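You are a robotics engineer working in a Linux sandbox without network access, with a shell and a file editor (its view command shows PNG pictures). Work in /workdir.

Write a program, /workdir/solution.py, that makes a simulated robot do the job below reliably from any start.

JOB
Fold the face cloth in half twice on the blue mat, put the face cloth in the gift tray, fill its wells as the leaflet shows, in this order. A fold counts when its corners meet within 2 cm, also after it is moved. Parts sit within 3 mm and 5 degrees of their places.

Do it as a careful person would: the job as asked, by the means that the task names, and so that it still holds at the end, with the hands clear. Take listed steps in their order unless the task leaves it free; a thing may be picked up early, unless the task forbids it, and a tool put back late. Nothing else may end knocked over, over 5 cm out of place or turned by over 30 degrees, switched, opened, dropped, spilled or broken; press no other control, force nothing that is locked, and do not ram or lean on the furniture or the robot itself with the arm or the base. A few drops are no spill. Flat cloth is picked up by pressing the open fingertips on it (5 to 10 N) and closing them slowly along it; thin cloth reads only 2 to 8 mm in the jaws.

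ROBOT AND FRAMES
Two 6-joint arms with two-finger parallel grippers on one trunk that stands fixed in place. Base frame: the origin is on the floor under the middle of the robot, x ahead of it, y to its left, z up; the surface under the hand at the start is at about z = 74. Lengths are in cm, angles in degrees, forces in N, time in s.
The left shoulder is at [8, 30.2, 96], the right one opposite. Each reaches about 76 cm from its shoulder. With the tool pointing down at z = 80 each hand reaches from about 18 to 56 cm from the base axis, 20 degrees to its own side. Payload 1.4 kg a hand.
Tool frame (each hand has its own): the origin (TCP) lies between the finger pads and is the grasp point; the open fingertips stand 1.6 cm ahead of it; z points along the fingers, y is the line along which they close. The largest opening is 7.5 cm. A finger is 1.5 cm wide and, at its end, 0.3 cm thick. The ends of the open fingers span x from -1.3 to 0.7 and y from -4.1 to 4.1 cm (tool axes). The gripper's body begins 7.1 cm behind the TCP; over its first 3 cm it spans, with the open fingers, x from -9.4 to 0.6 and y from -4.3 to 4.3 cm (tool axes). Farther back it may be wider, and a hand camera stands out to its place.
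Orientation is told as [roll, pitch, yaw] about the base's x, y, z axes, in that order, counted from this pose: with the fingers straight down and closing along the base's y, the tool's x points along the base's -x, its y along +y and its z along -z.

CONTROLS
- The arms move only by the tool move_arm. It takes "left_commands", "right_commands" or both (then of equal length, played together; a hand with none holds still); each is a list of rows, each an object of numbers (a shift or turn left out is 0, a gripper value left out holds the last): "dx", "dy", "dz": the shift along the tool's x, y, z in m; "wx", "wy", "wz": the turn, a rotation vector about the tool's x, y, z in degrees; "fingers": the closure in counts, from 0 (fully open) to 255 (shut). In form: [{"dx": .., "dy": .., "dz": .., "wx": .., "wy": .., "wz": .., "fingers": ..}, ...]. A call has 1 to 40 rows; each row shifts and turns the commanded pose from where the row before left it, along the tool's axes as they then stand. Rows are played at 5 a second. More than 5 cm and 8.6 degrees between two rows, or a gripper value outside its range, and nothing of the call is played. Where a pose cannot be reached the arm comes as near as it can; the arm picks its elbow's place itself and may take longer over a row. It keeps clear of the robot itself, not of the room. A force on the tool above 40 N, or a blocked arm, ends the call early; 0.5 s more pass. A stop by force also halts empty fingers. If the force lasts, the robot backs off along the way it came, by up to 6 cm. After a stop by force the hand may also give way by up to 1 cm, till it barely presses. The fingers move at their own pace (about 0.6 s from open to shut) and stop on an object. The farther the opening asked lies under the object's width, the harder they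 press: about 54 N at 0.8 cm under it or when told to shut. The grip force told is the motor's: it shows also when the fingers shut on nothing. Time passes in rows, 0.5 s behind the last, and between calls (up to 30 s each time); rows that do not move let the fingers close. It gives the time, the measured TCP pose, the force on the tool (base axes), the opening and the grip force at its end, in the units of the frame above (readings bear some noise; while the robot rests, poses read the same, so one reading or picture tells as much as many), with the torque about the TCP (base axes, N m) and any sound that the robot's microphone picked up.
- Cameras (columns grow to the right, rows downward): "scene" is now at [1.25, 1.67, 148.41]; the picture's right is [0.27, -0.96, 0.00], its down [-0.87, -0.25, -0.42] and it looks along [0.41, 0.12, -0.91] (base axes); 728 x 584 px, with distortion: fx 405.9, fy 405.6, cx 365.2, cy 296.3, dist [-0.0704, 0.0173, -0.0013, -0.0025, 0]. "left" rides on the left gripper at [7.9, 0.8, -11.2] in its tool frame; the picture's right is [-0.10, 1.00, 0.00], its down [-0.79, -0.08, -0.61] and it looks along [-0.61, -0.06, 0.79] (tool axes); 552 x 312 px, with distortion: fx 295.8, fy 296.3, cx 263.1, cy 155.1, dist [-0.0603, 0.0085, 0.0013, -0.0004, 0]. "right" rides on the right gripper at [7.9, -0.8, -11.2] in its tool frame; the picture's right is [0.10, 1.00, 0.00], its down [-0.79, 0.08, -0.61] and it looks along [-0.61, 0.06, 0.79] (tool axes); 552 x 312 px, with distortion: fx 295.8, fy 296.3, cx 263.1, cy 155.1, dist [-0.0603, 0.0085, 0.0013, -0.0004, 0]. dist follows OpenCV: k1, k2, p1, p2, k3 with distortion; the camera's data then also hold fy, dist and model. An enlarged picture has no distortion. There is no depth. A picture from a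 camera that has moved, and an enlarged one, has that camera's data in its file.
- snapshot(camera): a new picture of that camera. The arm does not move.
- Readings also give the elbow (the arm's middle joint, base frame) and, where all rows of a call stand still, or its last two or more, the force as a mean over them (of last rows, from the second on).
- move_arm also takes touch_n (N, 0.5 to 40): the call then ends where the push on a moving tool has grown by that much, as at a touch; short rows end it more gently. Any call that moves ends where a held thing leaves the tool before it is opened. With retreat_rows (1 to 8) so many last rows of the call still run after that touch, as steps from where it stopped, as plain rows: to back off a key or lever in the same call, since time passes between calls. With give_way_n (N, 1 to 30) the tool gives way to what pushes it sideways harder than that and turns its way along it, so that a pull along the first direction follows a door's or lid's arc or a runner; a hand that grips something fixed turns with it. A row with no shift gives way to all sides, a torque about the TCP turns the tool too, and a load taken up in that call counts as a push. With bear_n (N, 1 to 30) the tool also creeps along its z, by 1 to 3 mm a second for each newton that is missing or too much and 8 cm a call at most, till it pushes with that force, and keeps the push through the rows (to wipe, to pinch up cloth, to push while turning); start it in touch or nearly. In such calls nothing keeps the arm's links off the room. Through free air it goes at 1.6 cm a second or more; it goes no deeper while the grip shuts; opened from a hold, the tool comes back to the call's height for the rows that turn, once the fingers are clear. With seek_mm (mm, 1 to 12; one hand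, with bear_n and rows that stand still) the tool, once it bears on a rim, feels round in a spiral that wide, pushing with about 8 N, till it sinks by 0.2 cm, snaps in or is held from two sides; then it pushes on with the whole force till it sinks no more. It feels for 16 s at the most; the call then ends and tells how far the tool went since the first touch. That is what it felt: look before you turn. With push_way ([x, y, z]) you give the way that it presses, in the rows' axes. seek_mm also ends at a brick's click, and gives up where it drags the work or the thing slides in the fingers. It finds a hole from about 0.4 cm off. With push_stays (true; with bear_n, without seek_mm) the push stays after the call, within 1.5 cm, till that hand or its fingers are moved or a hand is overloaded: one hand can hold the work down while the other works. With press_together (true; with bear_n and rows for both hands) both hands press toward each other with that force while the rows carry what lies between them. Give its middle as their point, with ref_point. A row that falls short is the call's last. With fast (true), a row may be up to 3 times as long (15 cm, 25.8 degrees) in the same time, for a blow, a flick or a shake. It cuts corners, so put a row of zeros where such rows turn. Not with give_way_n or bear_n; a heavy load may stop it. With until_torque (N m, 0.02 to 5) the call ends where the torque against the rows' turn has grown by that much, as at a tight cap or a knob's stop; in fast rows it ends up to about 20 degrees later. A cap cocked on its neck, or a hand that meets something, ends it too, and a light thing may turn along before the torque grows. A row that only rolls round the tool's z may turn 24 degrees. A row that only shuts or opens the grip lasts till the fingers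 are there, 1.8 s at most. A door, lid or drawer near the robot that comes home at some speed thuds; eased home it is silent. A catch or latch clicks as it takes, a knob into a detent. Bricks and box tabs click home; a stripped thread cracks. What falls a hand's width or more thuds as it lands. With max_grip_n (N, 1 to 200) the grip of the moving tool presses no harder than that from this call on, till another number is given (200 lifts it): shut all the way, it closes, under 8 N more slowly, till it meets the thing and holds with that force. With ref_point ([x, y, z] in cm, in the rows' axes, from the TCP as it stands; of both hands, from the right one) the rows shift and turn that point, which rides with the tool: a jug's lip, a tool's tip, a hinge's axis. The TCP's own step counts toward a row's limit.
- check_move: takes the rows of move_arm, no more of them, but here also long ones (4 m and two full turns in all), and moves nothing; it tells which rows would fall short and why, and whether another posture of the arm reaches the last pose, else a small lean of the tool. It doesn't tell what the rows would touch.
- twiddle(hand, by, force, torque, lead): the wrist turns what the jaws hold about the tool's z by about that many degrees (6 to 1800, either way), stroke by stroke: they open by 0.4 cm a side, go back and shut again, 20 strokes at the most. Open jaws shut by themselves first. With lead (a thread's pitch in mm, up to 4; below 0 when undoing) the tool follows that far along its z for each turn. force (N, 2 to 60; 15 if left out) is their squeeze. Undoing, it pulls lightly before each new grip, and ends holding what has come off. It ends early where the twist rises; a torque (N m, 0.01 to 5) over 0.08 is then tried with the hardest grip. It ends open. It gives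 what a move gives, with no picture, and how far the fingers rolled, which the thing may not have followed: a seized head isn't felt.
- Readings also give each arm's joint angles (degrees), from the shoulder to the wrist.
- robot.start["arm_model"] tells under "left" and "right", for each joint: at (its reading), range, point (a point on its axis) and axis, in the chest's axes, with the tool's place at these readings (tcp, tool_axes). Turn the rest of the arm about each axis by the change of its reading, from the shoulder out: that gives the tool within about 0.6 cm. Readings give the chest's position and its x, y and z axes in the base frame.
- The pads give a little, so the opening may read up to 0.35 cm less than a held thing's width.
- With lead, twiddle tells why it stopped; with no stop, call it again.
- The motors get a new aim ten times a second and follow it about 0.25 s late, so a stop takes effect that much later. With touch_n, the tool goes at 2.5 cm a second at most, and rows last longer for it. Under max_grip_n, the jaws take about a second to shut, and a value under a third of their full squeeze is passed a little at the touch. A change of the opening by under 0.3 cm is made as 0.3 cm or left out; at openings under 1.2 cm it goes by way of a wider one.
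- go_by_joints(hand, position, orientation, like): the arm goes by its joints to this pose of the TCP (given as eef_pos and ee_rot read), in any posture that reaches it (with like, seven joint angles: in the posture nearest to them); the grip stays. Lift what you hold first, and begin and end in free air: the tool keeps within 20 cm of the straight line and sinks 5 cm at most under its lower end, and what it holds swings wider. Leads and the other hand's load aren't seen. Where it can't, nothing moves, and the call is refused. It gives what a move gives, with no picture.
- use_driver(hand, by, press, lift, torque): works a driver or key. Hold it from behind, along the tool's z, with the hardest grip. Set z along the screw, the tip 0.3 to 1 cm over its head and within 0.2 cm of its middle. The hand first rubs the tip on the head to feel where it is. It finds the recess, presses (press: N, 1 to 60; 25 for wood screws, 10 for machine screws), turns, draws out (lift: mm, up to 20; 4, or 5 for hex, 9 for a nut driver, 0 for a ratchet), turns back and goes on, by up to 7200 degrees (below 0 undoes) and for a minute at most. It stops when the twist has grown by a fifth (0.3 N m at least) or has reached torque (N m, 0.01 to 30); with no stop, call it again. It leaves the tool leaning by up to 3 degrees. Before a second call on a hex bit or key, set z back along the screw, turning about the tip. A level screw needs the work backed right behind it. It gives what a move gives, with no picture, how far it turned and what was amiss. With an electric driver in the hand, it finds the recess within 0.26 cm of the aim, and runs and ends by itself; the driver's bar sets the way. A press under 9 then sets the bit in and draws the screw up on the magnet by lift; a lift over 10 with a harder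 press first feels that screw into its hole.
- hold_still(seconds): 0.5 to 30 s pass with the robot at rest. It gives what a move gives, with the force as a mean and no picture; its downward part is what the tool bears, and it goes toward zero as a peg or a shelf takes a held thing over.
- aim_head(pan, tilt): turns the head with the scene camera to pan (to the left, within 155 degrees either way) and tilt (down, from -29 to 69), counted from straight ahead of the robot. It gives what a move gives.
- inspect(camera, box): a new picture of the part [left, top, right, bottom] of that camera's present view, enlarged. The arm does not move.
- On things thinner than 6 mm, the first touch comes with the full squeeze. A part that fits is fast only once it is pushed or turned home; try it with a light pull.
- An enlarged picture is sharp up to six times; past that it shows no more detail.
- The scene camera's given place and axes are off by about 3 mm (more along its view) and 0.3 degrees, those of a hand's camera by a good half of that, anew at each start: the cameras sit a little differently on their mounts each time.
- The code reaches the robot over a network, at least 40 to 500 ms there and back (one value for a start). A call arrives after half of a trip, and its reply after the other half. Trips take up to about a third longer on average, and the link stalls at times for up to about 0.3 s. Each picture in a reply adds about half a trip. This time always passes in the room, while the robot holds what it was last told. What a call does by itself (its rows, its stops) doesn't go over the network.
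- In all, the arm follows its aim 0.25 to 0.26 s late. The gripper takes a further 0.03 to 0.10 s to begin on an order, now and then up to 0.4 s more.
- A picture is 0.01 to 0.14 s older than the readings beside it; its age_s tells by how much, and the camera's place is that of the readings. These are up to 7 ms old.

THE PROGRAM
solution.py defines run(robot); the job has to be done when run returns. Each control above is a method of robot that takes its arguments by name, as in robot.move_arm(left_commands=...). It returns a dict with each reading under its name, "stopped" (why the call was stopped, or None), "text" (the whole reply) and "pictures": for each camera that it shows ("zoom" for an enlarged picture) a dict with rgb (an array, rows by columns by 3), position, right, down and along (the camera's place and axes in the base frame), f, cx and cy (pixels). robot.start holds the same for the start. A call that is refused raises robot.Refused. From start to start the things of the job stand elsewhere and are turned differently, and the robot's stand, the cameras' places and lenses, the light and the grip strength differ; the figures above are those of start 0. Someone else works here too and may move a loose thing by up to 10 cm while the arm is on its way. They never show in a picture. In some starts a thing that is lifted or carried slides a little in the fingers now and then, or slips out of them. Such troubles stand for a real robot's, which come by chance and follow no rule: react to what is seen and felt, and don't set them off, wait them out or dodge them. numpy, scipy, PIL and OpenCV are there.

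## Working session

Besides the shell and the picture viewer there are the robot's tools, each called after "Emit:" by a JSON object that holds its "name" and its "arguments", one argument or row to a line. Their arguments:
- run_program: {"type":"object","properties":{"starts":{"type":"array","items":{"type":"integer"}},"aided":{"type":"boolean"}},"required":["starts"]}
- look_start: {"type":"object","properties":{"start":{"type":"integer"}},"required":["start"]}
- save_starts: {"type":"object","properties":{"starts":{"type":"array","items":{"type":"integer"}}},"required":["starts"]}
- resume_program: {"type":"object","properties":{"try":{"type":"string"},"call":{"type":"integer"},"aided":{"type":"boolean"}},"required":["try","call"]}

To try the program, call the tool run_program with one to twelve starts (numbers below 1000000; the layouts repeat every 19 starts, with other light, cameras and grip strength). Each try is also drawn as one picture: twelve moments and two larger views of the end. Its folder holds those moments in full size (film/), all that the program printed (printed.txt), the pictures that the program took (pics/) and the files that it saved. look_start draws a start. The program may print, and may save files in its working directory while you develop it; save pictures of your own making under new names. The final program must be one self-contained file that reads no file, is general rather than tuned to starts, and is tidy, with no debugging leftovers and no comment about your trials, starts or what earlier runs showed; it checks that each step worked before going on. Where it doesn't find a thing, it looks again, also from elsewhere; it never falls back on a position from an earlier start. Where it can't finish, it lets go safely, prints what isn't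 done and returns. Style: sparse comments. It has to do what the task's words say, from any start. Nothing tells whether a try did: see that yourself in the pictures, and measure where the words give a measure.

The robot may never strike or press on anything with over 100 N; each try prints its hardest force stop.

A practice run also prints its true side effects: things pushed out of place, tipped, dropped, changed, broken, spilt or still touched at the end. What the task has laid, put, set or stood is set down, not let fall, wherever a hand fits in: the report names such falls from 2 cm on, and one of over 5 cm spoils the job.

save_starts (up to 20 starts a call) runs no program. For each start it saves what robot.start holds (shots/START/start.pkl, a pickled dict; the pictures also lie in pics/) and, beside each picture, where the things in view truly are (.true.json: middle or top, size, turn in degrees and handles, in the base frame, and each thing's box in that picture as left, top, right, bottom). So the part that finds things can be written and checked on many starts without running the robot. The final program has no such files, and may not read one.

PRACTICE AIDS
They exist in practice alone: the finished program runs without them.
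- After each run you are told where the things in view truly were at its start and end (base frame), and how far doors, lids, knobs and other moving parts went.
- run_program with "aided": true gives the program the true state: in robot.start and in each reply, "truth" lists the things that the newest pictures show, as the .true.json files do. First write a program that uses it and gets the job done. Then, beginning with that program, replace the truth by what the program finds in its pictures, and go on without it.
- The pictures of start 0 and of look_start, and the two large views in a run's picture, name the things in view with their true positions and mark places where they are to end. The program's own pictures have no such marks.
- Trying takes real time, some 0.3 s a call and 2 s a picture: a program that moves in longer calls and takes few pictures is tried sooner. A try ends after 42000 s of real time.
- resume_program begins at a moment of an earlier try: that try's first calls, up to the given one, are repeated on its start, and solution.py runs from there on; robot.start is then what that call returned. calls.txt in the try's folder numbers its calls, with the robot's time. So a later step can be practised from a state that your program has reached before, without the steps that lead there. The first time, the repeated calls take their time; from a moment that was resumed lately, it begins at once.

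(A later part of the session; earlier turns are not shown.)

```bash
cd /workdir; cat src/f_goods.py src/g_clothsee.py src/h_room.py
```

```text
class Good:
    """A thing to be packed: its edges and the colours of its skin, about its middle, with z up."""

    def __init__(self, name, size, handle, cue, rests):
        self.name, self.size, self.handle, self.cue = name, np.array(size, float), handle, cue
        self.round = size[0] == size[1]
        self.rests = [from_rotvec(r) for r in rests]
        self.edges, self.skin = [], []

    def rim(self, radius, z, below, above):
        """A ring between two faces, each given by the slope of its normal."""
        for a in np.linspace(0, 360, int(14 * radius), endpoint=False):
            normals = [way(a) * np.cos(np.radians(s)) + UP * np.sin(np.radians(s)) for s in (below, above)]
            self.edges.append((way(a) * radius + UP * z, way(a + 90), *normals, np.zeros(3)))

    def barrel(self, radius, low, high, colours):
        for a in range(0, 360, 15):
            for z in np.linspace(low, high, int((high - low) / 0.6) + 2)[1:-1]:
                self.edges.append((way(a) * radius + UP * z, UP, way(a - 7.5), way(a + 7.5), np.ones(3)))
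                if a % 30 == 0:
                    self.skin.append((way(a) * radius + UP * z, way(a), colours))

    def disc(self, radius, z, colours):
        for p in np.vstack([circle(0.8 * radius, n=12), circle(0.4 * radius, n=6)]):
            self.skin.append((at(p, z), UP * np.sign(z), colours))

    def line(self, a, b, one, other):
        a, b = np.array(a, float), np.array(b, float)
        n = int(dist(a, b) / 0.5)
        self.edges += [(a + (b - a) * (i + 0.5) / n, unit(b - a), one, other, np.zeros(3)) for i in range(n)]

    def block(self, half, lift, colours):
        axes, half = np.eye(3), np.array(half, float)
        for i in range(3):
            u, v, w = (axes[(i + k) % 3] for k in range(3))
            for s in (-1, 1):
                for t in (-1, 1):
                    mid = (s * v + t * w) * half + UP * lift
                    self.line(mid - u * (half - 0.2), mid + u * (half - 0.2), s * v, t * w)
                for a in np.linspace(-1, 1, int(half @ v / 0.45) + 1):
                    for b in np.linspace(-1, 1, int(half @ w / 0.45) + 1):
                        p = s * u * half + (a * v + b * w) * (half - 0.4) + UP * lift
                        self.skin.append((p, s * u, colours(p, s * u)))

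    def done(self):
        self.points, self.tangents, self.one, self.other, smooth = np.array(self.edges, np.float32).swapaxes(0, 1)
        self.smooth = smooth[:, 0] > 0
        self.spots, self.normals = (np.array([s[k] for s in self.skin], np.float32) for k in (0, 1))
        self.paints = {c: np.array([s[2] == c for s in self.skin]) for c in {s[2] for s in self.skin} if c}
        self.hull = np.vstack([self.points[~self.smooth], self.spots])
        self.corners = self.hull[np.unique((self.hull @ grid(*[(-1, -0.4, 0, 0.4, 1)] * 3).T).argmax(0))]
        return self

    def extent(self, direction):
        """Its size along one of its own axes, or across a round one."""
        return self.size[np.argmax(np.abs(direction))]

    def levelled(self, R):
        """The nearest axes with which it lies still on a level top."""
        up = R[:, np.argmax(abs(R[2]))]
        if self.round:
            up = R[:, 2] if abs(R[2, 2]) > 0.7 else unit(UP - R[:, 2] * R[2, 2])
        up = up * np.sign(up[2])
        return turn(np.cross(up, UP), np.degrees(np.arccos(min(up[2], 1)))) @ R


def make_goods():
    """The goods, in the leaflet's order."""
    upright, on_side, over = (0, 0, 0), (90, 0, 0), (180, 0, 0)
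    tin = Good('tin', (4.6, 4.6, 2.8), 0.5, 'white cream', (upright, on_side, over))
    tin.rim(2.21, 1.37, 0, 90), tin.rim(2.18, -1.37, -90, 0)
    tin.barrel(2.21, -1.4, 1.4, ''), tin.disc(2.1, 1.4, 'white cream'), tin.disc(2.1, -1.4, '')

    fizzer = Good('fizzer', (3.8, 3.8, 3.2), 0.3, 'cyan', (upright, on_side))
    fizzer.rim(1.83, 1.11, 0, 80), fizzer.rim(1.84, -1.54, -90, 0)
    fizzer.barrel(1.85, -1.6, 1.2, 'cyan'), fizzer.disc(1.6, 1.45, 'cyan white'), fizzer.disc(1.7, -1.6, 'cyan white')

    bottle = Good('bottle', (3.2, 3.2, 7.6), 0.0, 'amber', (upright, on_side))
    bottle.rim(1.56, -3.75, -90, 0), bottle.rim(1.56, 1.12, 0, 25), bottle.rim(0.96, 3.77, 0, 90), bottle.rim(0.96, 2.28, 0, 0)
    bottle.barrel(1.57, -3.8, 1.2, 'amber cream'), bottle.barrel(0.94, 2.3, 3.8, 'black')
    bottle.disc(0.95, 3.8, 'black'), bottle.disc(1.5, -3.8, 'amber')
    bottle.skin += [(way(a) * 1.45 + UP * z, way(a) + 0.4 * UP, 'amber') for a in range(0, 360, 20) for z in (0.8, 1.3)]

    soap = Good('soap', (6.4, 2.4, 4.6), 0.8, 'purple', (upright, on_side, (0, 90, 0)))
    soap.block((3.14, 1.14, 2.22), 0, lambda p, n: 'cream white' if abs(p[0]) < 1.7 else 'purple')
    for x in (-1.77, 1.77):
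        for s in (-1, 1):
            soap.line((x, s * 1.2, -2.2), (x, s * 1.2, 2.2), [0, s, 0], [0, s, 0])
            soap.line((x, -1.1, s * 2.3), (x, 1.1, s * 2.3), s * UP, s * UP)

    brush = Good('brush', (7.2, 2.6, 3.5), -0.05, 'bristles', (upright, on_side, over))
    brush.block((3.5, 1.25, 1.06), -0.58, lambda p, n: '' if n[2] > 0 else 'brown wood')
    brush.skin += [((0.745 * i, 0.72 * j, 1.75), UP, 'tips') for i in range(-4, 5) for j in (-1, 0, 1)]
    brush.skin += [((0.75 * i, 0.6 * j, 1.2), unit([0, j, 0.3]), 'bristles') for i in range(-4, 5) for j in (-1, 1)]
    return [g.done() for g in (tin, fizzer, bottle, brush, soap)]


class Sight:
    """A picture made ready for matching the goods; nothing shows below the floor."""

    def __init__(self, view, mat, near, hidden=None, floor=0.0, sharpest=22.0):
        scale = view.f[0] / dist(view.pos, near)
        self.view = view.scaled(min(1.0, sharpest / scale))
        self.scale = min(scale, sharpest)
        self.open = np.ones((self.view.h, self.view.w), np.float32)
        if hidden is not None:
            self.open -= cv2.resize(hidden, (self.view.w, self.view.h), interpolation=cv2.INTER_NEAREST)
        self.open[[0, -1]] = self.open[:, [0, -1]] = 0
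        self.floor = floor
        self.maps = colour_shares(self.view, mat)
        light = cv2.GaussianBlur(np.log(self.view.rgb.astype(np.float32) + 25), (0, 0), 0.9)
        gy, gx = np.gradient(light, axis=(0, 1))
        power = (gx * gx + gy * gy).sum(-1) + 0.035 ** 2
        self.maps['slant'] = np.dstack([(gx * gx - gy * gy).sum(-1) / power, 2 * (gx * gy).sum(-1) / power])
        grey = light.mean(-1)
        spots = self.soften(grey, 0.1) - self.soften(grey, 0.35)
        self.maps['tips'] = np.clip(spots / 0.12, -0.5, 1) * np.minimum(1, self.get('white cream', 0) + 0.3)
        self.maps['bristles'] = np.clip(self.soften(np.minimum(abs(spots), 0.15), 0.4) / 0.1, 0, 1) ** 2

    def soften(self, image, blur):
        return cv2.GaussianBlur(image, (0, 0), max(0.3, blur * self.scale))

    def get(self, names, blur):
        if (names, blur) not in self.maps:
            image = sum(self.maps[n] for n in names.split())
            if names == 'tips':
                image = ndi.maximum_filter(image, 1 + 2 * int(2.2 * blur * self.scale))
            image = self.soften(image, blur)
            self.maps[names, blur] = image * np.hypot(1, 0.75 * blur * self.scale) if names == 'slant' else np.minimum(image, 1)
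        return self.maps[names, blur]

    def match(self, good, places, axes, blur):
        """How well the edges and the colours agree, for each of these poses."""
        axes, places = np.asarray(axes, np.float32), np.asarray(places, np.float32)[:, None]
        eye = (self.view.pos.astype(np.float32) - places) @ axes
        back = axes.swapaxes(1, 2)
        a, b = (((eye - good.points) * n).sum(-1) > 0 for n in (good.one, good.other))
        points, spots = good.points @ back + places, good.spots @ back + places
        px = self.view.project(points)
        t = self.view.project(points + 0.1 * good.tangents @ back) - px
        weight = np.where(good.smooth, a ^ b, a | b) * sample(self.open, px) * (points[..., 2] > self.floor)
        slant = sample(self.get('slant', blur), px)
        agree = -(slant[..., 0] * (t[..., 0] ** 2 - t[..., 1] ** 2) + slant[..., 1] * 2 * t[..., 0] * t[..., 1])
        agree = np.tanh(1.5 * agree / ((t * t).sum(-1) + 0.1))
        edges = (agree * weight).sum(1) / (weight.sum(1) + 3)
        px = self.view.project(spots)
        facing = np.clip(((eye - good.spots) * good.normals).sum(-1) / np.linalg.norm(eye, axis=-1), 0, 0.5)
        facing, total, count = facing * sample(self.open, px) * (spots[..., 2] > self.floor), 0, 0
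        for paint, which in good.paints.items():
            seen = facing[:, which].sum(1) + 1.5
            total += (sample(self.get(paint, blur / 2), px[:, which]) * facing[:, which]).sum(1) / seen
            count += 1 - 1.5 / seen
        return edges, (total + 0.05) / (count + 0.2)

    def score(self, good, places, axes, blur):
        edges, colours = self.match(good, places, axes, blur)
        return edges + 0.6 * colours


def climb(score, x, spread, blurs, count=160):
    """Finds the best x nearby: random trials, drawn ever closer round the best ones."""
    dice, x, spread = np.random.default_rng(0), np.array(x, float), np.array(spread, float)
    shape = np.diag(spread ** 2)
    for blur in blurs:
        trials = np.vstack([x, dice.multivariate_normal(x, shape, count)])
        best = trials[np.argsort(-score(trials, blur))[:count // 8]]
        weights = np.linspace(1, 0.2, len(best))
        shape = 0.3 * shape + 0.7 * np.cov((best - x).T, aweights=weights) + 0.25 * np.outer(best[0] - x, best[0] - x)
        x = np.average(best, 0, weights)
    return x, float(score(x[None], blurs[-1])[0])


class Found:
    """A good as it was seen."""

    def __init__(self, good, p, R, score=0.0):
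        self.good, self.p, self.R, self.score = good, p, R, score

    def solid(self):
        return self.good.hull @ self.R.T + self.p


def free_fit(sights, found, axes, spread, blurs, trust=0.01):
    """The pose nearby that fits best, shifted along and turned about these axes by about that spread."""
    def poses(x):
        return found.p + x[:, :3] * spread[:3] @ axes.T, from_rotvec(x[:, 3:] * spread[3:] @ axes.T) @ found.R

    def score(x, blur):
        return np.mean([sight.score(found.good, *poses(x), blur) for sight in sights], 0) - trust * np.sqrt(1 + dot(x, x)) + trust
    x, value = climb(score, np.zeros(6), np.ones(6), blurs)
    return Found(found.good, *(a[0] for a in poses(x[None])), value)


def resting(good, rest, x, board):
    """Poses from rows of (x, y, yaw, two tilts), let down on the mat and the board, and how unlikely each is."""
    axes = from_rotvec(x[:, 2:3] * UP) @ rest
    places = np.c_[x[:, :2], np.full(len(x), MAT_Z)]
    outline = board.footprint()
    off = outside_by(outline, places)
    tilt = np.c_[x[:, 3:], np.zeros(len(x))]
    hull = good.hull @ axes.swapaxes(1, 2)
    edge = (off > -0.3) & (outside_by(outline, hull + places[:, None]).min(1) < 0.3)
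    axes = from_rotvec(tilt * edge[:, None]) @ axes
    hull = good.hull @ axes.swapaxes(1, 2)
    on_mat = -hull[..., 2].min(1)
    on_board = np.where(outside_by(outline, hull + places[:, None]) < 0, board.HEIGHT - hull[..., 2], 0).max(1)
    places[:, 2] += np.maximum(on_mat, on_board)
    gap = np.where(edge & (off > 0.3), np.minimum(abs(on_mat - on_board), np.linalg.norm(tilt, axis=1) / 10 + (on_board > on_mat)), 0)
    return places, axes, 0.08 * gap + (1e-3 if good.round else 3e-3) * np.linalg.norm(tilt, axis=1)


def settle_fit(sights, good, rest, x, board, spread, blurs):
    def score(x, blur):
        places, axes, odd = resting(good, rest, x, board)
        return np.mean([s.score(good, places, axes, blur) for s in sights], 0) - odd - 0.06 * (rest[2, 2] < 0.9)
    x, value = climb(score, x, spread, blurs)
    places, axes, _ = resting(good, rest, x[None], board)
    return Found(good, places[0], axes[0], value)


def refit(sights, found, board, spread, blurs):
    rest = found.good.levelled(found.R)
    return settle_fit(sights, found.good, rest, np.r_[found.p[:2], 0, to_rotvec(found.R @ rest.T)[:2]], board, spread, blurs)


def seek_good(sight, good, board, allowed, count=5):
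    """The likeliest poses of a good in the picture, best first."""
    cue = sight.get(good.cue, 0.9) - 0.7 * sight.get(good.cue, 3.0)
    rows, cols = np.nonzero((cue == ndi.maximum_filter(cue, int(3 * sight.scale))) & (cue > 0.03) & (sight.open > 0))
    peaks = sight.view.on_level(np.c_[cols, rows], MAT_Z + 2.8)
    order = np.argsort(-cue[rows, cols])
    seeds = []
    for peak in peaks[order][allowed(peaks[order])][:count]:
        for k, rest in enumerate(good.rests):
            upright = abs(rest[2, 2]) > 0.9
            yaws = [0] if good.round and upright else np.arange(0, 180 if good.name == 'soap' or upright else 360, 15)
            steps = np.arange(-1.8, 1.9, 0.6)
            x = np.stack(np.meshgrid(peak[0] + steps, peak[1] + steps, yaws, 0, 0), -1).reshape(-1, 5)
            places, axes, _ = resting(good, rest, x, board)
            value = sight.score(good, places, axes, 0.3)
            seeds.append((value.max(), k, x[value.argmax()]))
    seeds.sort(key=lambda s: -s[0])
    seeds = [s for s in seeds if s[1] == 0][:2] + [s for s in seeds if s[1] > 0][:3]
    found = [settle_fit([sight], good, good.rests[k], x, board, (0.4, 0.4, 7, 10, 10), (0.25, 0.2, 0.15, 0.12, 0.08, 0.08))
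             for _, k, x in seeds]
    return sorted(found, key=lambda f: -f.score)


CLOTH_SIDE = 27.6
CLOTH_TOP = MAT_Z + 0.6


def cloth_and_mat(view, mat):
    """For each pixel, how likely it shows cloth, and the mat; in deep shade the two differ by hue alone."""
    shares = colour_shares(view, mat)
    rgb = cv2.GaussianBlur(view.rgb, (0, 0), 1.2) + 4.0
    warmth = np.log(rgb[..., 0] / rgb[..., 1] * mat[1] / mat[0])
    shade = rgb[..., 1] < 0.75 * exposed_like(view, mat)[1]
    cloth = shares['cream'] + shares['purple'] + shares['white'] + 0.5 * shares['wood']
    return np.maximum(cloth, shade & (warmth > 0.16)), np.maximum(shares['mat'], shade & (warmth < 0.07))


def cloth_mask(view, mat, area, on_wood):
    """The largest patch of cloth within that area of the picture."""
    cloth = sum(map(colour_shares(view, mat).get, ('cream', 'purple', 'white'))) if on_wood else cloth_and_mat(view, mat)[0]
    mask = ndi.binary_opening((cloth > 0.4) & (area > 0)).astype(np.uint8)
    slit = cv2.getStructuringElement(cv2.MORPH_ELLIPSE, (1 + 2 * int(0.7 * view.f[0] / (view.pos[2] - MAT_Z)),) * 2)
    patches, count = ndi.label(cv2.morphologyEx(mask, cv2.MORPH_CLOSE, slit))
    if not count:
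        return np.zeros_like(area)
    best = 1 + ndi.sum(cloth, patches, np.arange(1, count + 1)).argmax()
    return ndi.binary_fill_holes(patches == best).astype(np.uint8)


def outline_of(view, mask, levels=(CLOTH_TOP,), gap=0.2):
    """The outline, anticlockwise and evenly spaced, of a slab that fills the mask on each of these levels."""
    rows, cols = np.nonzero(mask[::4, ::4])
    if len(rows) < 20:
        return np.zeros((0, 2))
    seen = view.on_level(4 * np.c_[cols, rows], levels[0])[:, :2]
    cell, low = 0.08, seen.min(0) - 2
    x, y = np.meshgrid(*(np.arange(a, min(b, a + 60), cell) for a, b in zip(low, seen.max(0) + 2)))
    plan = np.min([sample(mask * 255, view.project(at(np.dstack([x, y]), z))) for z in levels], 0)
    contours = cv2.findContours((plan > 127).astype(np.uint8), cv2.RETR_EXTERNAL, cv2.CHAIN_APPROX_NONE)[0]
    if not contours or max(map(len, contours)) < 60:
        return np.zeros((0, 2))
    points = ndi.gaussian_filter1d(low + cell * max(contours, key=len)[:, 0], 1, axis=0, mode='wrap')
    if cv2.contourArea(points.astype(np.float32), True) < 0:
        points = points[::-1]
    run = np.r_[0, np.cumsum(np.linalg.norm(np.diff(points, axis=0), axis=1))]
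    return np.stack([np.interp(np.arange(0, run[-1], gap), run, c) for c in points.T], -1)


def edge_offsets(view, cloth, mat, ends, out, z, span=3.0):
    """How far out from the line between these ends the cloth meets the mat, at each end; None where too little shows."""
    runs, steps = np.linspace(0.03, 0.97, 48), np.arange(-span, span, 0.05)
    px = view.project(at(ends[0] + runs[:, None, None] * (ends[1] - ends[0]) + steps[:, None] * out[:2], z))
    inside, outside = (ndi.uniform_filter1d(sample(share.astype(np.float32), px), 12, axis=1) for share in (cloth, mat))
    score = np.minimum(inside[:, :-16], outside[:, 16:]) + 0.2 * (inside[:, :-16] - inside[:, 16:] - abs(inside[:, 8:-8] - 0.5))
    seen = score.max(1) > 0.65
    runs, offsets = runs[seen], steps[8:-8][score.argmax(1)][seen]
    if len(runs) < 12 or np.ptp(runs) < 0.4:
        return None
    return least_squares(lambda x: x[0] + (x[1] - x[0]) * runs - offsets, [np.median(offsets)] * 2, loss='cauchy', f_scale=0.15).x


def fit_line(points):
    """A point on the best line, its direction (as the points run), and the points' scatter."""
    mean = points.mean(0)
    _, s, vt = np.linalg.svd(points - mean, full_matrices=False)
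    return mean, vt[0] * np.sign(vt[0] @ (points[-1] - points[0])), s[1] / np.sqrt(len(points))


def crossing(one, other):
    return one[0] + one[1] * np.linalg.lstsq(np.c_[one[1], -other[1]], other[0] - one[0], rcond=None)[0][0]


class Corner:
    """A corner of an outline: its place, the headings of its two sides, and how far it is from a crisp right angle."""

    def __init__(self, outline, i, reach=17):
        ring = np.roll(outline, -i, 0)
        ahead, behind = fit_line(ring[2:reach]), fit_line(ring[-2:-reach:-1])
        self.p, self.run = crossing(ahead, behind), 0.2 * i
        self.ahead, self.behind = heading(ahead[1]), heading(behind[1])
        self.angle = (self.behind - self.ahead) % 360
        self.blunt = np.linalg.norm(ring[np.arange(-4, 5)] - self.p, axis=1).min()
        self.flaw = abs(self.angle - 88) / 30 + self.blunt / 0.3 + (ahead[2] + behind[2]) / 0.15


def corners_of(outline):
    if len(outline) < 60:
        return []
    before, after = outline - np.roll(outline, 8, 0), np.roll(outline, -8, 0) - outline
    bend = np.degrees(np.arctan2(before[:, 0] * after[:, 1] - before[:, 1] * after[:, 0], (before * after).sum(1)))
    peaks = np.nonzero((bend > 45) & (bend == ndi.maximum_filter1d(bend, 13, mode='wrap')))[0]
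    return sorted((Corner(outline, i) for i in peaks), key=lambda c: c.flaw)


def quad_of(outline, ahead):
    """The near right, far right, far left and near left corners of a nearly square-cornered outline, or None."""
    if len(outline) < 100:
        return None
    ahead += wrap(cv2.minAreaRect(outline.astype(np.float32))[2] - ahead, 90)
    sides = []
    for out in ahead + np.array([-90, 0, 90, 180]):
        depth, across = outline @ way(out)[:2], outline @ way(out + 90)[:2]
        middle = abs(across - (across.max() + across.min()) / 2) < 0.38 * np.ptp(across)
        side = middle & (depth > (depth.max() + depth.min()) / 2)
        if side.sum() < 10:
            return None
        sides.append(fit_line(outline[side]))
    if max(side[2] for side in sides) > 0.8:
        return None
    return np.array([crossing(sides[k - 1], sides[k]) for k in range(4)])


FINGERTIP = np.array([-0.1, 0.0, 1.6])
CAMERA = np.array([7.9, 0.0, -11.2])
# Along a finger: z, the least and the greatest x, and the thickness.
FINGER = np.array([[-7.2, -9.0, 0.7, 2.6], [-4.3, -7.0, 0.7, 2.6], [-1.2, -2.6, 0.5, 0.8], [1.65, -0.6, 0.35, 0.35]])


def finger_solids(opening):
    """The two fingers and the gripper's body in tool axes, each as the corners of a convex solid."""
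    finger = np.vstack([grid((low, high), (opening / 2, opening / 2 + thick), [z]) for z, low, high, thick in FINGER])
    return [finger, finger * [1, -1, 1], grid((-9.4, 0.8), (-4.4, 4.4), (-6.3, -8.0))]


def finger_points(opening):
    levels = np.array([1.65, 0.8, 0, -1.2, -2.3, -3.3, -4.3, -5.7, -7.2])
    slices = zip(levels, *(np.interp(levels, FINGER[:, 0], FINGER[:, k]) for k in (1, 2, 3)))
    finger = np.vstack([grid(np.linspace(low, high, 2 + int((high - low) / 1.6)), (opening / 2, opening / 2 + thick), [z])
                        for z, low, high, thick in slices])
    return np.vstack([finger, finger * [1, -1, 1]])


def hand_balls():
    """The rest of the hand as rows of x, y, z and radius."""
    body = grid(np.linspace(-8.2, -0.6, 5), np.linspace(-3.1, 3.1, 4), [-8.3], [1.6])
    return np.vstack([body, [[-4.4, 0, -12.5, 5.0], [-4.4, 0, -16.6, 4.5], [4.0, 0, -12.5, 2.0], [8.0, 0, -11.8, 2.4]]])


def outline_round(points):
    flat = np.asarray(points, np.float32)[:, :2].copy()
    return cv2.approxPolyDP(cv2.convexHull(flat), 0.08, True)[:, 0].astype(float)


class Room:
    """What stands on and round the table, as upright prisms."""
    BALLS = hand_balls()

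    def __init__(self):
        self.prisms = {}
        self.put('stand', [at(rectangle((20, 42), (-3.5, 0)), 89.5)])

    def put(self, name, solids):
        self.prisms[name] = [(outline_round(solid), solid[:, 2].max()) for solid in solids]

    def gap(self, points, radii=0.0, but=(), far=4.0):
        """How far, up to far, each set of points or balls is from the nearest thing."""
        gaps, radii = np.full(points.shape[:-1], far), np.broadcast_to(radii, points.shape[:-1])
        for name, prisms in self.prisms.items():
            for outline, top in prisms if name not in but else ():
                reach = (radii + far)[..., None]
                near = ((points < at(outline.max(0), top) + reach) & (points > at(outline.min(0), 0) - reach)).all(-1)
                apart = np.maximum(outside_by(outline, points[near]), points[near][:, 2] - top) - radii[near]
                gaps[near] = np.minimum(gaps[near], apart)
        return gaps.min(-1)

    def clearance(self, hand, p, R, opening, but=(), load=None):
        """The gap between the arm, with the tool at each of these poses, and the things."""
        def placed(points):
            return points @ R.swapaxes(-1, -2) + p[..., None, :]
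        _, _, elbow, knuckle, _, _ = hand.kin.chain(p, R)[1]
        arm = np.stack([knuckle, 0.75 * knuckle + 0.25 * elbow, 0.5 * (knuckle + elbow)], -2)
        balls = np.concatenate([placed(self.BALLS[:, :3]), arm], -2)
        radii = np.r_[self.BALLS[:, 3], 5.0, 4.5, 4.5]
        fingers = finger_points(opening)
        gaps = [self.gap(balls, radii, but) - 0.4, self.gap(placed(fingers), 0.0, but),
                (balls[..., 2] - radii).min(-1) - MAT_Z - 0.4, placed(fingers[fingers[:, 2] < -3])[..., 2].min(-1) - MAT_Z]
        return np.min(gaps + ([] if load is None else [self.gap(placed(load), 0.0, but), placed(load)[..., 2].min(-1) - MAT_Z]), 0)

    def ease(self, hand, p, R, opening, but=(), load=None):
        """The lesser of that gap and the room left in the joints, at six degrees to the cm."""
        ease = np.atleast_1d(hand.margin(p, R) / 6)
        p, R, fit = p.reshape(-1, 3), R.reshape(-1, 3, 3), ease.reshape(-1)
        reached = np.nonzero(fit > 0)[0]
        for some in np.array_split(reached, 1 + len(reached) // 500) if len(reached) else ():
            fit[some] = np.minimum(fit[some], self.clearance(hand, p[some], R[some], opening, but, load))
        return fit.reshape(ease.shape)
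```

```bash
cd /workdir; cat src/i_worker.py; cat exp/log.py exp/glog.py exp/r2.py exp/e9.py; cat tools/res.sh tools/mk.sh
```

```text
class Worker(Body):
    """The robot at the table: what it has seen there, and its ways between the things."""
    PARKED = {'left': (102, 33, 99, 0, 0, 0), 'right': (-35, 24, 98, 0, 0, 0)}
    GAZE = (24, 58)

    def __init__(self, robot):
        super().__init__(robot)
        self.room = Room()
        self.view = self.mat = self.mat_front = self.mat_area = self.back = self.tray = self.board = None
        self.cloth_packed = False
        self.goods, self.found, self.packed = make_goods(), {}, []

    def raised(self, hand, pose, z):
        """That pose, lifted to at least z and drawn in as far as the arm needs for it."""
        polar = hand.kin.polar(*pose)
        if polar[2] >= z:
            return pose
        x = grid(np.arange(0, 12, 1.5), np.arange(0, 31, 10))
        x = x[np.argsort(x[:, 0] + x[:, 1] / 5)]
        polar[2] = z
        p, R = hand.kin.pose(polar - x[:, :1] * [0, 1, 0, 0, 0, 0] - x[:, 1:] * [0, 0, 0, 0, 0, 1])
        best = np.minimum(hand.margin(p, R), 2.5).argmax()
        return p[best], R[best]

    def route(self, hand, p, R):
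        """The way up, and the way round and down to this pose, just high enough to clear everything."""
        hand.resync()
        load, enough = (None, 1.5) if hand.load is None else (hand.load.points, 1.1)
        for z in np.arange(MAT_Z + 3, MAT_Z + 27, 1.5 if load is None else 0.6):
            start, goal = self.raised(hand, hand.aim, z), self.raised(hand, (p, R), z)
            gaps = self.room.clearance(hand, *hand.kin.arc(start, goal, 48), hand.opening, (), load)
            if gaps.min() > enough or gaps.min() > min(gaps[0], gaps[-1]) - 0.2 and z > MAT_Z + 12:
                break
        count = 1 + int(max(dist(start[0], goal[0]) / 6, np.linalg.norm(to_rotvec(start[1].T @ goal[1])) / 22,
                            abs(hand.kin.polar(*start)[3] - hand.kin.polar(*goal)[3]) / 22))
        return [start] * (start is not hand.aim), list(zip(*hand.kin.arc(start, goal, count))) + [(p, R)] * int(goal[0][2] > p[2] + 0.01)

    def travel(self, hand, p, R):
        up, onward = self.route(hand, p, R)
        if up:
            self.move({hand: up})
            self.settle([hand], 0.4, 1)
        self.move({hand: onward}, step=4.3 if hand.load is None else 3.1)

    def parked(self, hand):
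        return dist(hand.p, hand.kin.pose(self.PARKED[hand.name])[0]) < 3

    def park(self, *hands):
        paths = {hand: sum(self.route(hand, *hand.kin.pose(self.PARKED[hand.name])), [])
                 for hand in hands or self.hands if not self.parked(hand)}
        if paths:
            length = max(map(len, paths.values()))
            self.move({hand: path + path[-1:] * (length - len(path)) for hand, path in paths.items()})

    def look(self, gaze=GAZE):
        self.robot.aim_head(pan=gaze[0], tilt=gaze[1])
        self.view = self.snap()
        self.mat = mat_colour(self.view, cover(self.view, [at(rectangle((18, 35), (42, 20)), MAT_Z)]))
        blue = colour_shares(self.view, self.mat)['mat']
        strip = grid(np.arange(20.5, 40, 0.25), np.arange(-5, 45, 1.0), [MAT_Z]).reshape(-1, 50, 3)
        rows = sample(blue, self.view.project(strip)).mean(1)
        self.mat_front = strip[np.argmax(rows > 0.6 * rows.max()), 0, 0]
        patches = ndi.label(ndi.binary_opening(blue > 0.5, iterations=2))[0]
        largest = patches == 1 + np.bincount(patches.ravel(), minlength=2)[1:].argmax()
        self.mat_area = outline_round(self.view.on_level(np.argwhere(largest)[::7, ::-1], MAT_Z))

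    def find_wooden(self, kind, known=None):
        for guess, enough in [(copy.copy(known), 0.6)] * (known is not None) + [(None, 0.5)]:
            thing = guess or search_wooden(self.snap(), kind)
            view = self.zoom(self.view, thing.box(), 10)
            if fit_wooden(view, thing, (10, 6, 4, 3, 2), self.arms_in(view)) > enough:
                return thing
        raise Mishap('the %s is not to be seen' % kind.__name__.lower())

    def find_tray(self):
        self.tray = self.find_wooden(Tray, self.tray)
        self.room.put('tray', self.tray.solids())
        for name in self.packed:
            self.place(self.seated(self.found[name].good))
        self.room.put('cloth', self.cloth_solid())
        self.back = max(59.0, self.tray.box()[:, 0].max() + 2)
        self.room.put('leaflet', [at(rectangle((15, 45), (self.back + 15 + step / 3, 10)), MAT_Z + step + 6) for step in (0, 6, 12, 18, 24)])

    def cloth_solid(self):
        return [self.tray.world(grid((-14.7, 1.7), (-8.2, 8.2), (0.5, 4.0)))] * self.cloth_packed

    def seated(self, good):
        return Found(good, self.tray.well(good.name) + UP * good.size[2] / 2, turn(UP, self.tray.pose[2] + 90))

    def find_board(self):
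        self.board = self.find_wooden(Board, self.board)
        self.room.put('board', [self.board.box()])

    def place(self, found):
        self.found[found.good.name] = found
        self.room.put(found.good.name, [found.solid()])

    def sight(self, points, floor=0.0):
        """An enlarged picture of these points, made ready for matching the goods."""
        view = self.zoom(self.view, points, 12)
        return Sight(view, self.mat, np.reshape(points, (-1, 3)).mean(0), self.arms_in(view), floor)

    def find_goods(self):
        """Follows up the goods that are not yet packed, and searches for those that are not where they were."""
        loose = [good for good in self.goods if good.name not in self.packed]
        known = [self.found[good.name] for good in loose if good.name in self.found]
        sight = self.sight(np.vstack([found.solid() for found in known])) if known else None
        for before in known:
            found = refit([sight], before, self.board, (0.3, 0.3, 3, 3, 3), (0.2, 0.15, 0.1, 0.08, 0.08))
            self.place(found)
            if found.score < max(0.45, 0.65 * before.score):
                del self.found[found.good.name]
        lost = [good for good in loose if good.name not in self.found]
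        if lost:
            sight = self.sight([[16, 24, 74], [58, 24, 80], [16, 76, 74], [58, 76, 80]])
        for good in lost:
            self.place(seek_good(sight, good, self.board, lambda p: (p[:, 0] > 12) & (p[:, 0] < 58) & (p[:, 1] < 82) & (p[:, 1] > 24))[0])

    def survey(self):
        self.find_tray()
        self.find_board()
        self.find_goods()

    def fingers_in(self, view, hand, more=()):
        return cover(view, [solid @ hand.R.T + hand.p for solid in finger_solids(hand.opening)] + list(more), 5)

    def arms_in(self, view):
        """A mask of the arms in a picture of the scene camera."""
        cube, solids = grid((-1, 1), (-1, 1), (-1, 1)), []
        for hand in self.hands:
            joints = hand.kin.chain(hand.p, hand.R)[1][1:5]
            solids += [np.vstack([a + 4.5 * cube, b + 4.5 * cube]) for a, b in zip(joints, joints[1:])]
            parts = finger_solids(hand.opening) + [CAMERA + 2 * cube, hand.kin.wrist + UP * 3 + 4.5 * cube]
            parts += [] if hand.load is None else [hand.load.points]
            solids += [part @ hand.R.T + hand.p for part in parts]
        return cover(view, solids, 2)

    def view_tray(self, hand):
        """Looks at the tray with the wrist turned three ways, and more if a look fails."""
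        x = grid(np.arange(-180, 180, 15), np.arange(-10, 41, 10), (-20, 0, 20), (22, 26, 30, 34), (2, 8))
        R = grip_axes(*x[:, :3].T)
        gaze = R @ unit([-0.55, 0, 0.84])
        p = self.tray.world(x[:, 4:] * [1, 0, 0]) - gaze * x[:, 3:4] - R @ CAMERA
        fit = np.nonzero((p[:, 2] > MAT_Z + 9) & (self.room.ease(hand, p, R, 7.5) > 1.9))[0]
        roll = hand.kin.chain(p[fit], R[fit])[0][:, 5]
        cost = x[fit, 3] / 8 + 3 * gaze[fit, 2] + abs(x[fit, 2]) / 60 - x[fit, 4] / 12
        for tried, wanted in enumerate((-70, 0, 70, 35, -35)):
            if len(hand.looks) >= 3 or tried - len(hand.looks) > 1 or not len(fit):
                break
            best = fit[np.argmin(cost + abs(roll - wanted) / 20)]
            self.travel(hand, p[best], R[best])
            view = self.snap(hand)
            placed = place_camera(view, self.tray, self.fingers_in(view, hand), (6.0, 2.0) if len(hand.looks) < 2 else (2.0, 0.7))
            if placed:
                hand.learn(view.shifted(placed[0]), placed[1])
        self.park(hand)

    def calibrate(self):
        """Learns both arms' errors; looks taken while the tray was moved are thrown away."""
        for hand in self.hands:
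            for _ in range(3):
                before = self.tray.box()
                self.view_tray(hand)
                self.find_tray()
                if dist(before, self.tray.box()).max() < 0.4 and len(hand.looks) > 1:
                    break
                hand.fault, hand.looks = np.zeros(18), []
            else:
                raise Mishap('the %s camera does not make out the tray' % hand.name)


import pickle, time, traceback
np.set_printoptions(precision=1, suppress=True, linewidth=200)
TRAYS = {0: [43.5, -9.1], 1: [34.8, -13.6], 2: [33.3, 1.6], 3: [38.1, -16.0], 4: [35.0, -18.1], 5: [38.8, -7.8], 6: [37.2, -21.2], 7: [36.2, -16.1], 8: [38.7, -21.5], 9: [35.4, -2.5], 10: [47.1, -3.0], 11: [32.5, -17.3], 12: [42.7, 0.9], 13: [35.2, -19.8], 14: [35.6, -18.7], 15: [36.8, -6.4], 16: [33.3, -14.8], 17: [33.2, -5.3], 18: [35.6, -12.1]}
ARM_MODEL = {'left': {'at': [-7.2, 15.17, 0.0, 92.04, 72.65, 90.25, -7.48], 'range': [[-148.0, 173.0], [-88.0, 118.0], [0.0, 0.0], [2.0, 175.0], [-88.0, 88.0], [2.0, 178.0], [-118.0, 118.0]], 'point': [[6.0, 30.0, -4.09], [7.98, 30.25, 0.0], [7.98, 30.25, 0.0], [14.84, 31.11, 25.48], [39.82, 34.27, 23.96], [43.76, 34.77, 16.57], [39.85, 34.29, 13.03]], 'axis': [[0.0, 0.0, -1.0], [-0.1253, 0.9921, 0.0], [0.0, 0.0, 0.0], [-0.1253, 0.9921, 0.0], [-0.1253, 0.9921, 0.0], [0.9921, 0.1253, 0.0025], [-0.0019, -0.0046, 1.0]], 'slides': [False, False, False, False, False, False, False], 'tcp': [35.47, 34.37, -0.08], 'tool_axes': [[-1.0, 0.0049, -0.0019], [0.0049, 1.0, 0.0046], [0.0019, 0.0046, -1.0]]}, 'right': {'at': [49.86, 28.6, 0.0, 73.27, 77.72, 89.64, 49.62], 'range': [[-148.0, 173.0], [-88.0, 118.0], [0.0, 0.0], [2.0, 175.0], [-88.0, 88.0], [2.0, 178.0], [-118.0, 118.0]], 'point': [[6.0, -30.0, -4.09], [7.29, -28.47, 0.0], [7.29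, -28.47, 0.0], [15.43, -18.81, 23.18], [31.68, 0.46, 24.01], [34.27, 3.52, 16.64], [31.72, 0.54, 13.08]], 'axis': [[0.0, 0.0, 1.0], [-0.7645, 0.6446, 0.0], [0.0, 0.0, 0.0], [-0.7645, 0.6446, 0.0], [-0.7645, 0.6446, 0.0], [-0.6446, -0.7645, -0.0072], [-0.0001, 0.0096, -1.0]], 'slides': [False, False, False, False, False, False, False], 'tcp': [27.32, 0.64, -0.01], 'tool_axes': [[-1.0, -0.0042, 0.0001], [-0.0042, 0.9999, 0.0096], [-0.0001, 0.0096, -1.0]]}}
T0, STATE, LOG = time.time(), {'time': 0, 'truth': {}}, []


def log(*a):
    with open('log.txt', 'a') as f:
        print('%4.0f/%4.0f' % (STATE['time'], time.time() - T0), *a, file=f)


def remember(reply):
    STATE['time'], STATE['reply'] = reply.get('time', STATE['time']), reply
    for t in reply.get('truth', []):
        if 'centre' in t:
            STATE['truth'][t['name']] = dict(t, time=STATE['time'])


def cloth():
    t = STATE['truth'].get('face cloth')
    return '' if not t else str(t['own_corners']).replace(', ', ',') + ' o%.2f t%.1f' % (t['lies_open'], t['top_z']) + ' (old)' * (t['time'] < STATE['time'] - 1)


def mismatch():
    t = STATE['truth'].get('face cloth')
    if not t:
        return ''
    c = np.array(t['own_corners'])[:, :2]
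    return ' '.join('%d%d:%.1f' % (i, j, dist(c[i], c[j])) for i, j in ((0, 3), (1, 2), (0, 1), (2, 3), (0, 2), (1, 3)) if dist(c[i], c[j]) < 12)


_note, _play = Body.note, Body.play


def note(self, reply):
    remember(reply)
    return _note(self, reply)


def play(self, rows, may_stop=False, **options):
    try:
        return _play(self, rows, may_stop, **options)
    finally:
        r = STATE['reply']
        log('  ', '%dr' % max(map(len, rows.values())), *(k for k in options if k != 'push_way'), r['stopped'] or '',
            *('%s%s e%s Fz%.0f o%.2f' % (h.name[0], h.p, (10 * (h.p - h.aim[0])).round().astype(int), r[h.name + '_force'][2], h.opening) for h in rows),
            cloth() if STATE.get('cloth') else '')
        if r['stopped'] or any('out of reach' in k for k in r):
            log('TEXT', r['text'].replace('\n', ' | ')[:900])


Body.note, Body.play = note, play


def traced(cls, *names):
    for name in names:
        def wrapper(self, *a, _f=getattr(cls, name), _n=name, **k):
            log('>', _n)
            out = _f(self, *a, **k)
            if out is not None:
                log('<', _n, str(out).replace('\n', '')[:200])
            return out
        setattr(cls, name, wrapper)


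def layout(robot):
    remember(robot.start)
    robot.start.setdefault('arm_model', ARM_MODEL)
    t = STATE['truth'].get('gift tray')
    return min(TRAYS, key=lambda n: dist(TRAYS[n], t['centre'][:2])) if t else -1


def rel(ahead):
    c = np.array(STATE['truth']['face cloth']['own_corners'])[:, :2]
    M = np.array([way(ahead), way(ahead + 90)])[:, :2]
    pairs = [(i, j) for i in range(4) for j in range(i) if dist(c[i], c[j]) < 12]
    return ' '.join('%d-%d(%.1f %.1f)' % (i, j, *(M @ (c[i] - c[j]))) for i, j in pairs if i + j != 2 and i + j != 4) + ' max %.1f' % max([dist(c[i], c[j]) for i, j in pairs] or [99])

NAMES = dict(tin='balm tin', fizzer='bath fizzer', bottle='bath oil bottle', brush='nail brush', soap='lilac soap')
TRUE_WELL = {k: v.mean(0) for k, v in Tray.WELLS.items()}


def true_good(name):
    t, tr = STATE['truth'].get(NAMES[name]), STATE['truth'].get('gift tray')
    if not t:
        return ''
    c = np.array(t['centre'], float)
    loc = (c - tr['centre']) @ turn(UP, tr['yaw'] + 90)
    off = loc[:2] - TRUE_WELL[name]
    return '%s t%s y%s' % (c, t['tilt'], t['yaw']) + (' WELL%s' % (10 * off).round().astype(int)) * int(abs(off).max() < 3) + ' (old)' * (t['time'] < STATE['time'] - 1)


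def note_good(self, what, hand, view, seen, before):
    log('   ', what, 'd%s r%s s%.2f' % ((10 * (seen.p - before.p) @ (hand.R if what == 'feel' else np.eye(3))).round().astype(int),
        (to_rotvec(seen.R @ before.R.T) @ hand.R).round().astype(int), seen.score), true_good(seen.good.name))
    im, g = view.rgb.copy(), seen.good
    eye = (view.pos - seen.p) @ seen.R
    a, b = (((eye - g.points) * n).sum(-1) > 0 for n in (g.one, g.other))
    for q in view.project(g.points[np.where(g.smooth, a ^ b, a | b)] @ seen.R.T + seen.p):
        cv2.circle(im, tuple(np.round(q * 8).astype(int)), 8, (255, 0, 0), -1, cv2.LINE_AA, 3)
    STATE['n'] = STATE.get('n', 0) + 1
    if what != 'well':
        cv2.imwrite('g%03d_%s_%s.png' % (STATE['n'], what, g.name), im[..., ::-1])
        pickle.dump(dict(view=view.__dict__, p=hand.p, R=hand.R, o=hand.opening, mat=self.worker.mat, name=g.name, before=(before.p, before.R),
                         seen=(seen.p, seen.R), truth=STATE['truth'], tray=self.worker.tray.pose), open('g%03d_%s.pkl' % (STATE['n'], what), 'wb'))


Packer.note = note_good
_plan = Planner.plan


def plan(self, found):
    STATE['good'] = found.good.name
    out = _plan(self, found)
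    log('PLAN', found.good.name, found.p, 'tilt %.0f s%.2f' % (tilt_of(found.R), found.score), true_good(found.good.name), '->', out[0].name, 'yaw %.0f lean %d w%.1f fit %.1f' % (out[1].yaw, out[1].lean, out[1].width, self.best[1]), out[2])
    return out


Planner.plan = plan
_print = print


def print(*a, **k):
    if not k:
        log('PRINT', *a)
    _print(*a, **k)

_cloth = cloth
cloth = lambda: true_good(STATE['good']) if STATE.get('good') else _cloth()
_pc = place_camera


def place_camera(*a):
    out = _pc(*a)
    log('    tray', out and 'x%s sd%s' % (out[0], (10 * np.sqrt(np.diag(out[1]))).round(1)))
    return out


def save(w, f):
    pickle.dump({'%.1f' % STATE['time']: ([h.fault.tolist() for h in w.hands], f.ahead, f.side)}, open('state.pkl', 'ab'))
def run(robot):
    layout(robot);w=Worker(robot);k=Packer(w);k.__dict__.update(VAR)
    for h,x in zip(w.hands,SAVED[0]): h.fault=np.array(x);h.looks=[0,0,0];h.read(robot.start);h.resync()
    w.cloth_packed=True;w.look();STATE['cloth']=1
    try:
        for g in w.goods:
            k.pack(g)
            w.snap();log('==',g.name,true_good(g.name))
    except Exception as e:
        log(traceback.format_exc());print(repr(e))
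    w.zoom(w.view,w.tray.box())

traced(Folder,'pinch','tug','laid_corners','let_go','quad','corner_leads','unmoved','plan_spread')
traced(Worker,'view_tray')
def save(w,f):
    pickle.dump({'%.1f'%STATE['time']:([h.fault.tolist() for h in w.hands],f.ahead,f.side)},open('state.pkl','ab'))
def run(robot):
    n=layout(robot);w=Worker(robot);f=Folder(w)
    w.park();w.look();n=layout(robot) if n<0 else n;log('layout',n)
    w.find_tray();w.find_board();w.find_goods()
    log('offset',w.tray.pose[:2]-STATE['truth']['gift tray']['centre'][:2])
    w.calibrate();log(*[(len(h.looks),h.fault[:6]) for h in w.hands]);w.find_goods()
    STATE['cloth']=1
    try:
        for step in (f.fold_once,f.fold_twice,f.to_tray):
            w.find_tray();step();w.snap();save(w,f);log('==',step.__name__,cloth(),f.side,rel(f.ahead))
            w.zoom(w.view,np.array(STATE['truth']['face cloth']['centre'])+grid((-9,9),(-15,15),[0]))
        f.quad(4,13.8,w.tray.world(at(rectangle((6,6),(-6.5,0)),0)))
    except Exception as e:
        log(traceback.format_exc());print(repr(e))
#!/bin/bash
# res.sh TRY DUMPINDEX 'dict(...)' exp
cd /workdir; python3 - "$@" <<'Q' > exp/_r.py
import sys,pickle
a=sys.argv;f=open('runs/%s/state.pkl'%a[1],'rb')
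for _ in range(int(a[2])+1): d=list(pickle.load(f).values())[0]
print('\nSAVED=',repr(([[round(x,4) for x in f] for f in d[0]],float(d[1]),int(d[2]))));print('VAR=',a[3]);print(open(a[4]).read())
Q
tools/mk.sh exp/glog.py exp/_r.py
#!/bin/bash
# usage: mk.sh exp-file : all sources + logging + that experiment -> solution.py
cd /workdir; cat src/[a-y]_*.py exp/log.py "$@" > solution.py; python3 -m py_compile solution.py && wc -l solution.py
```

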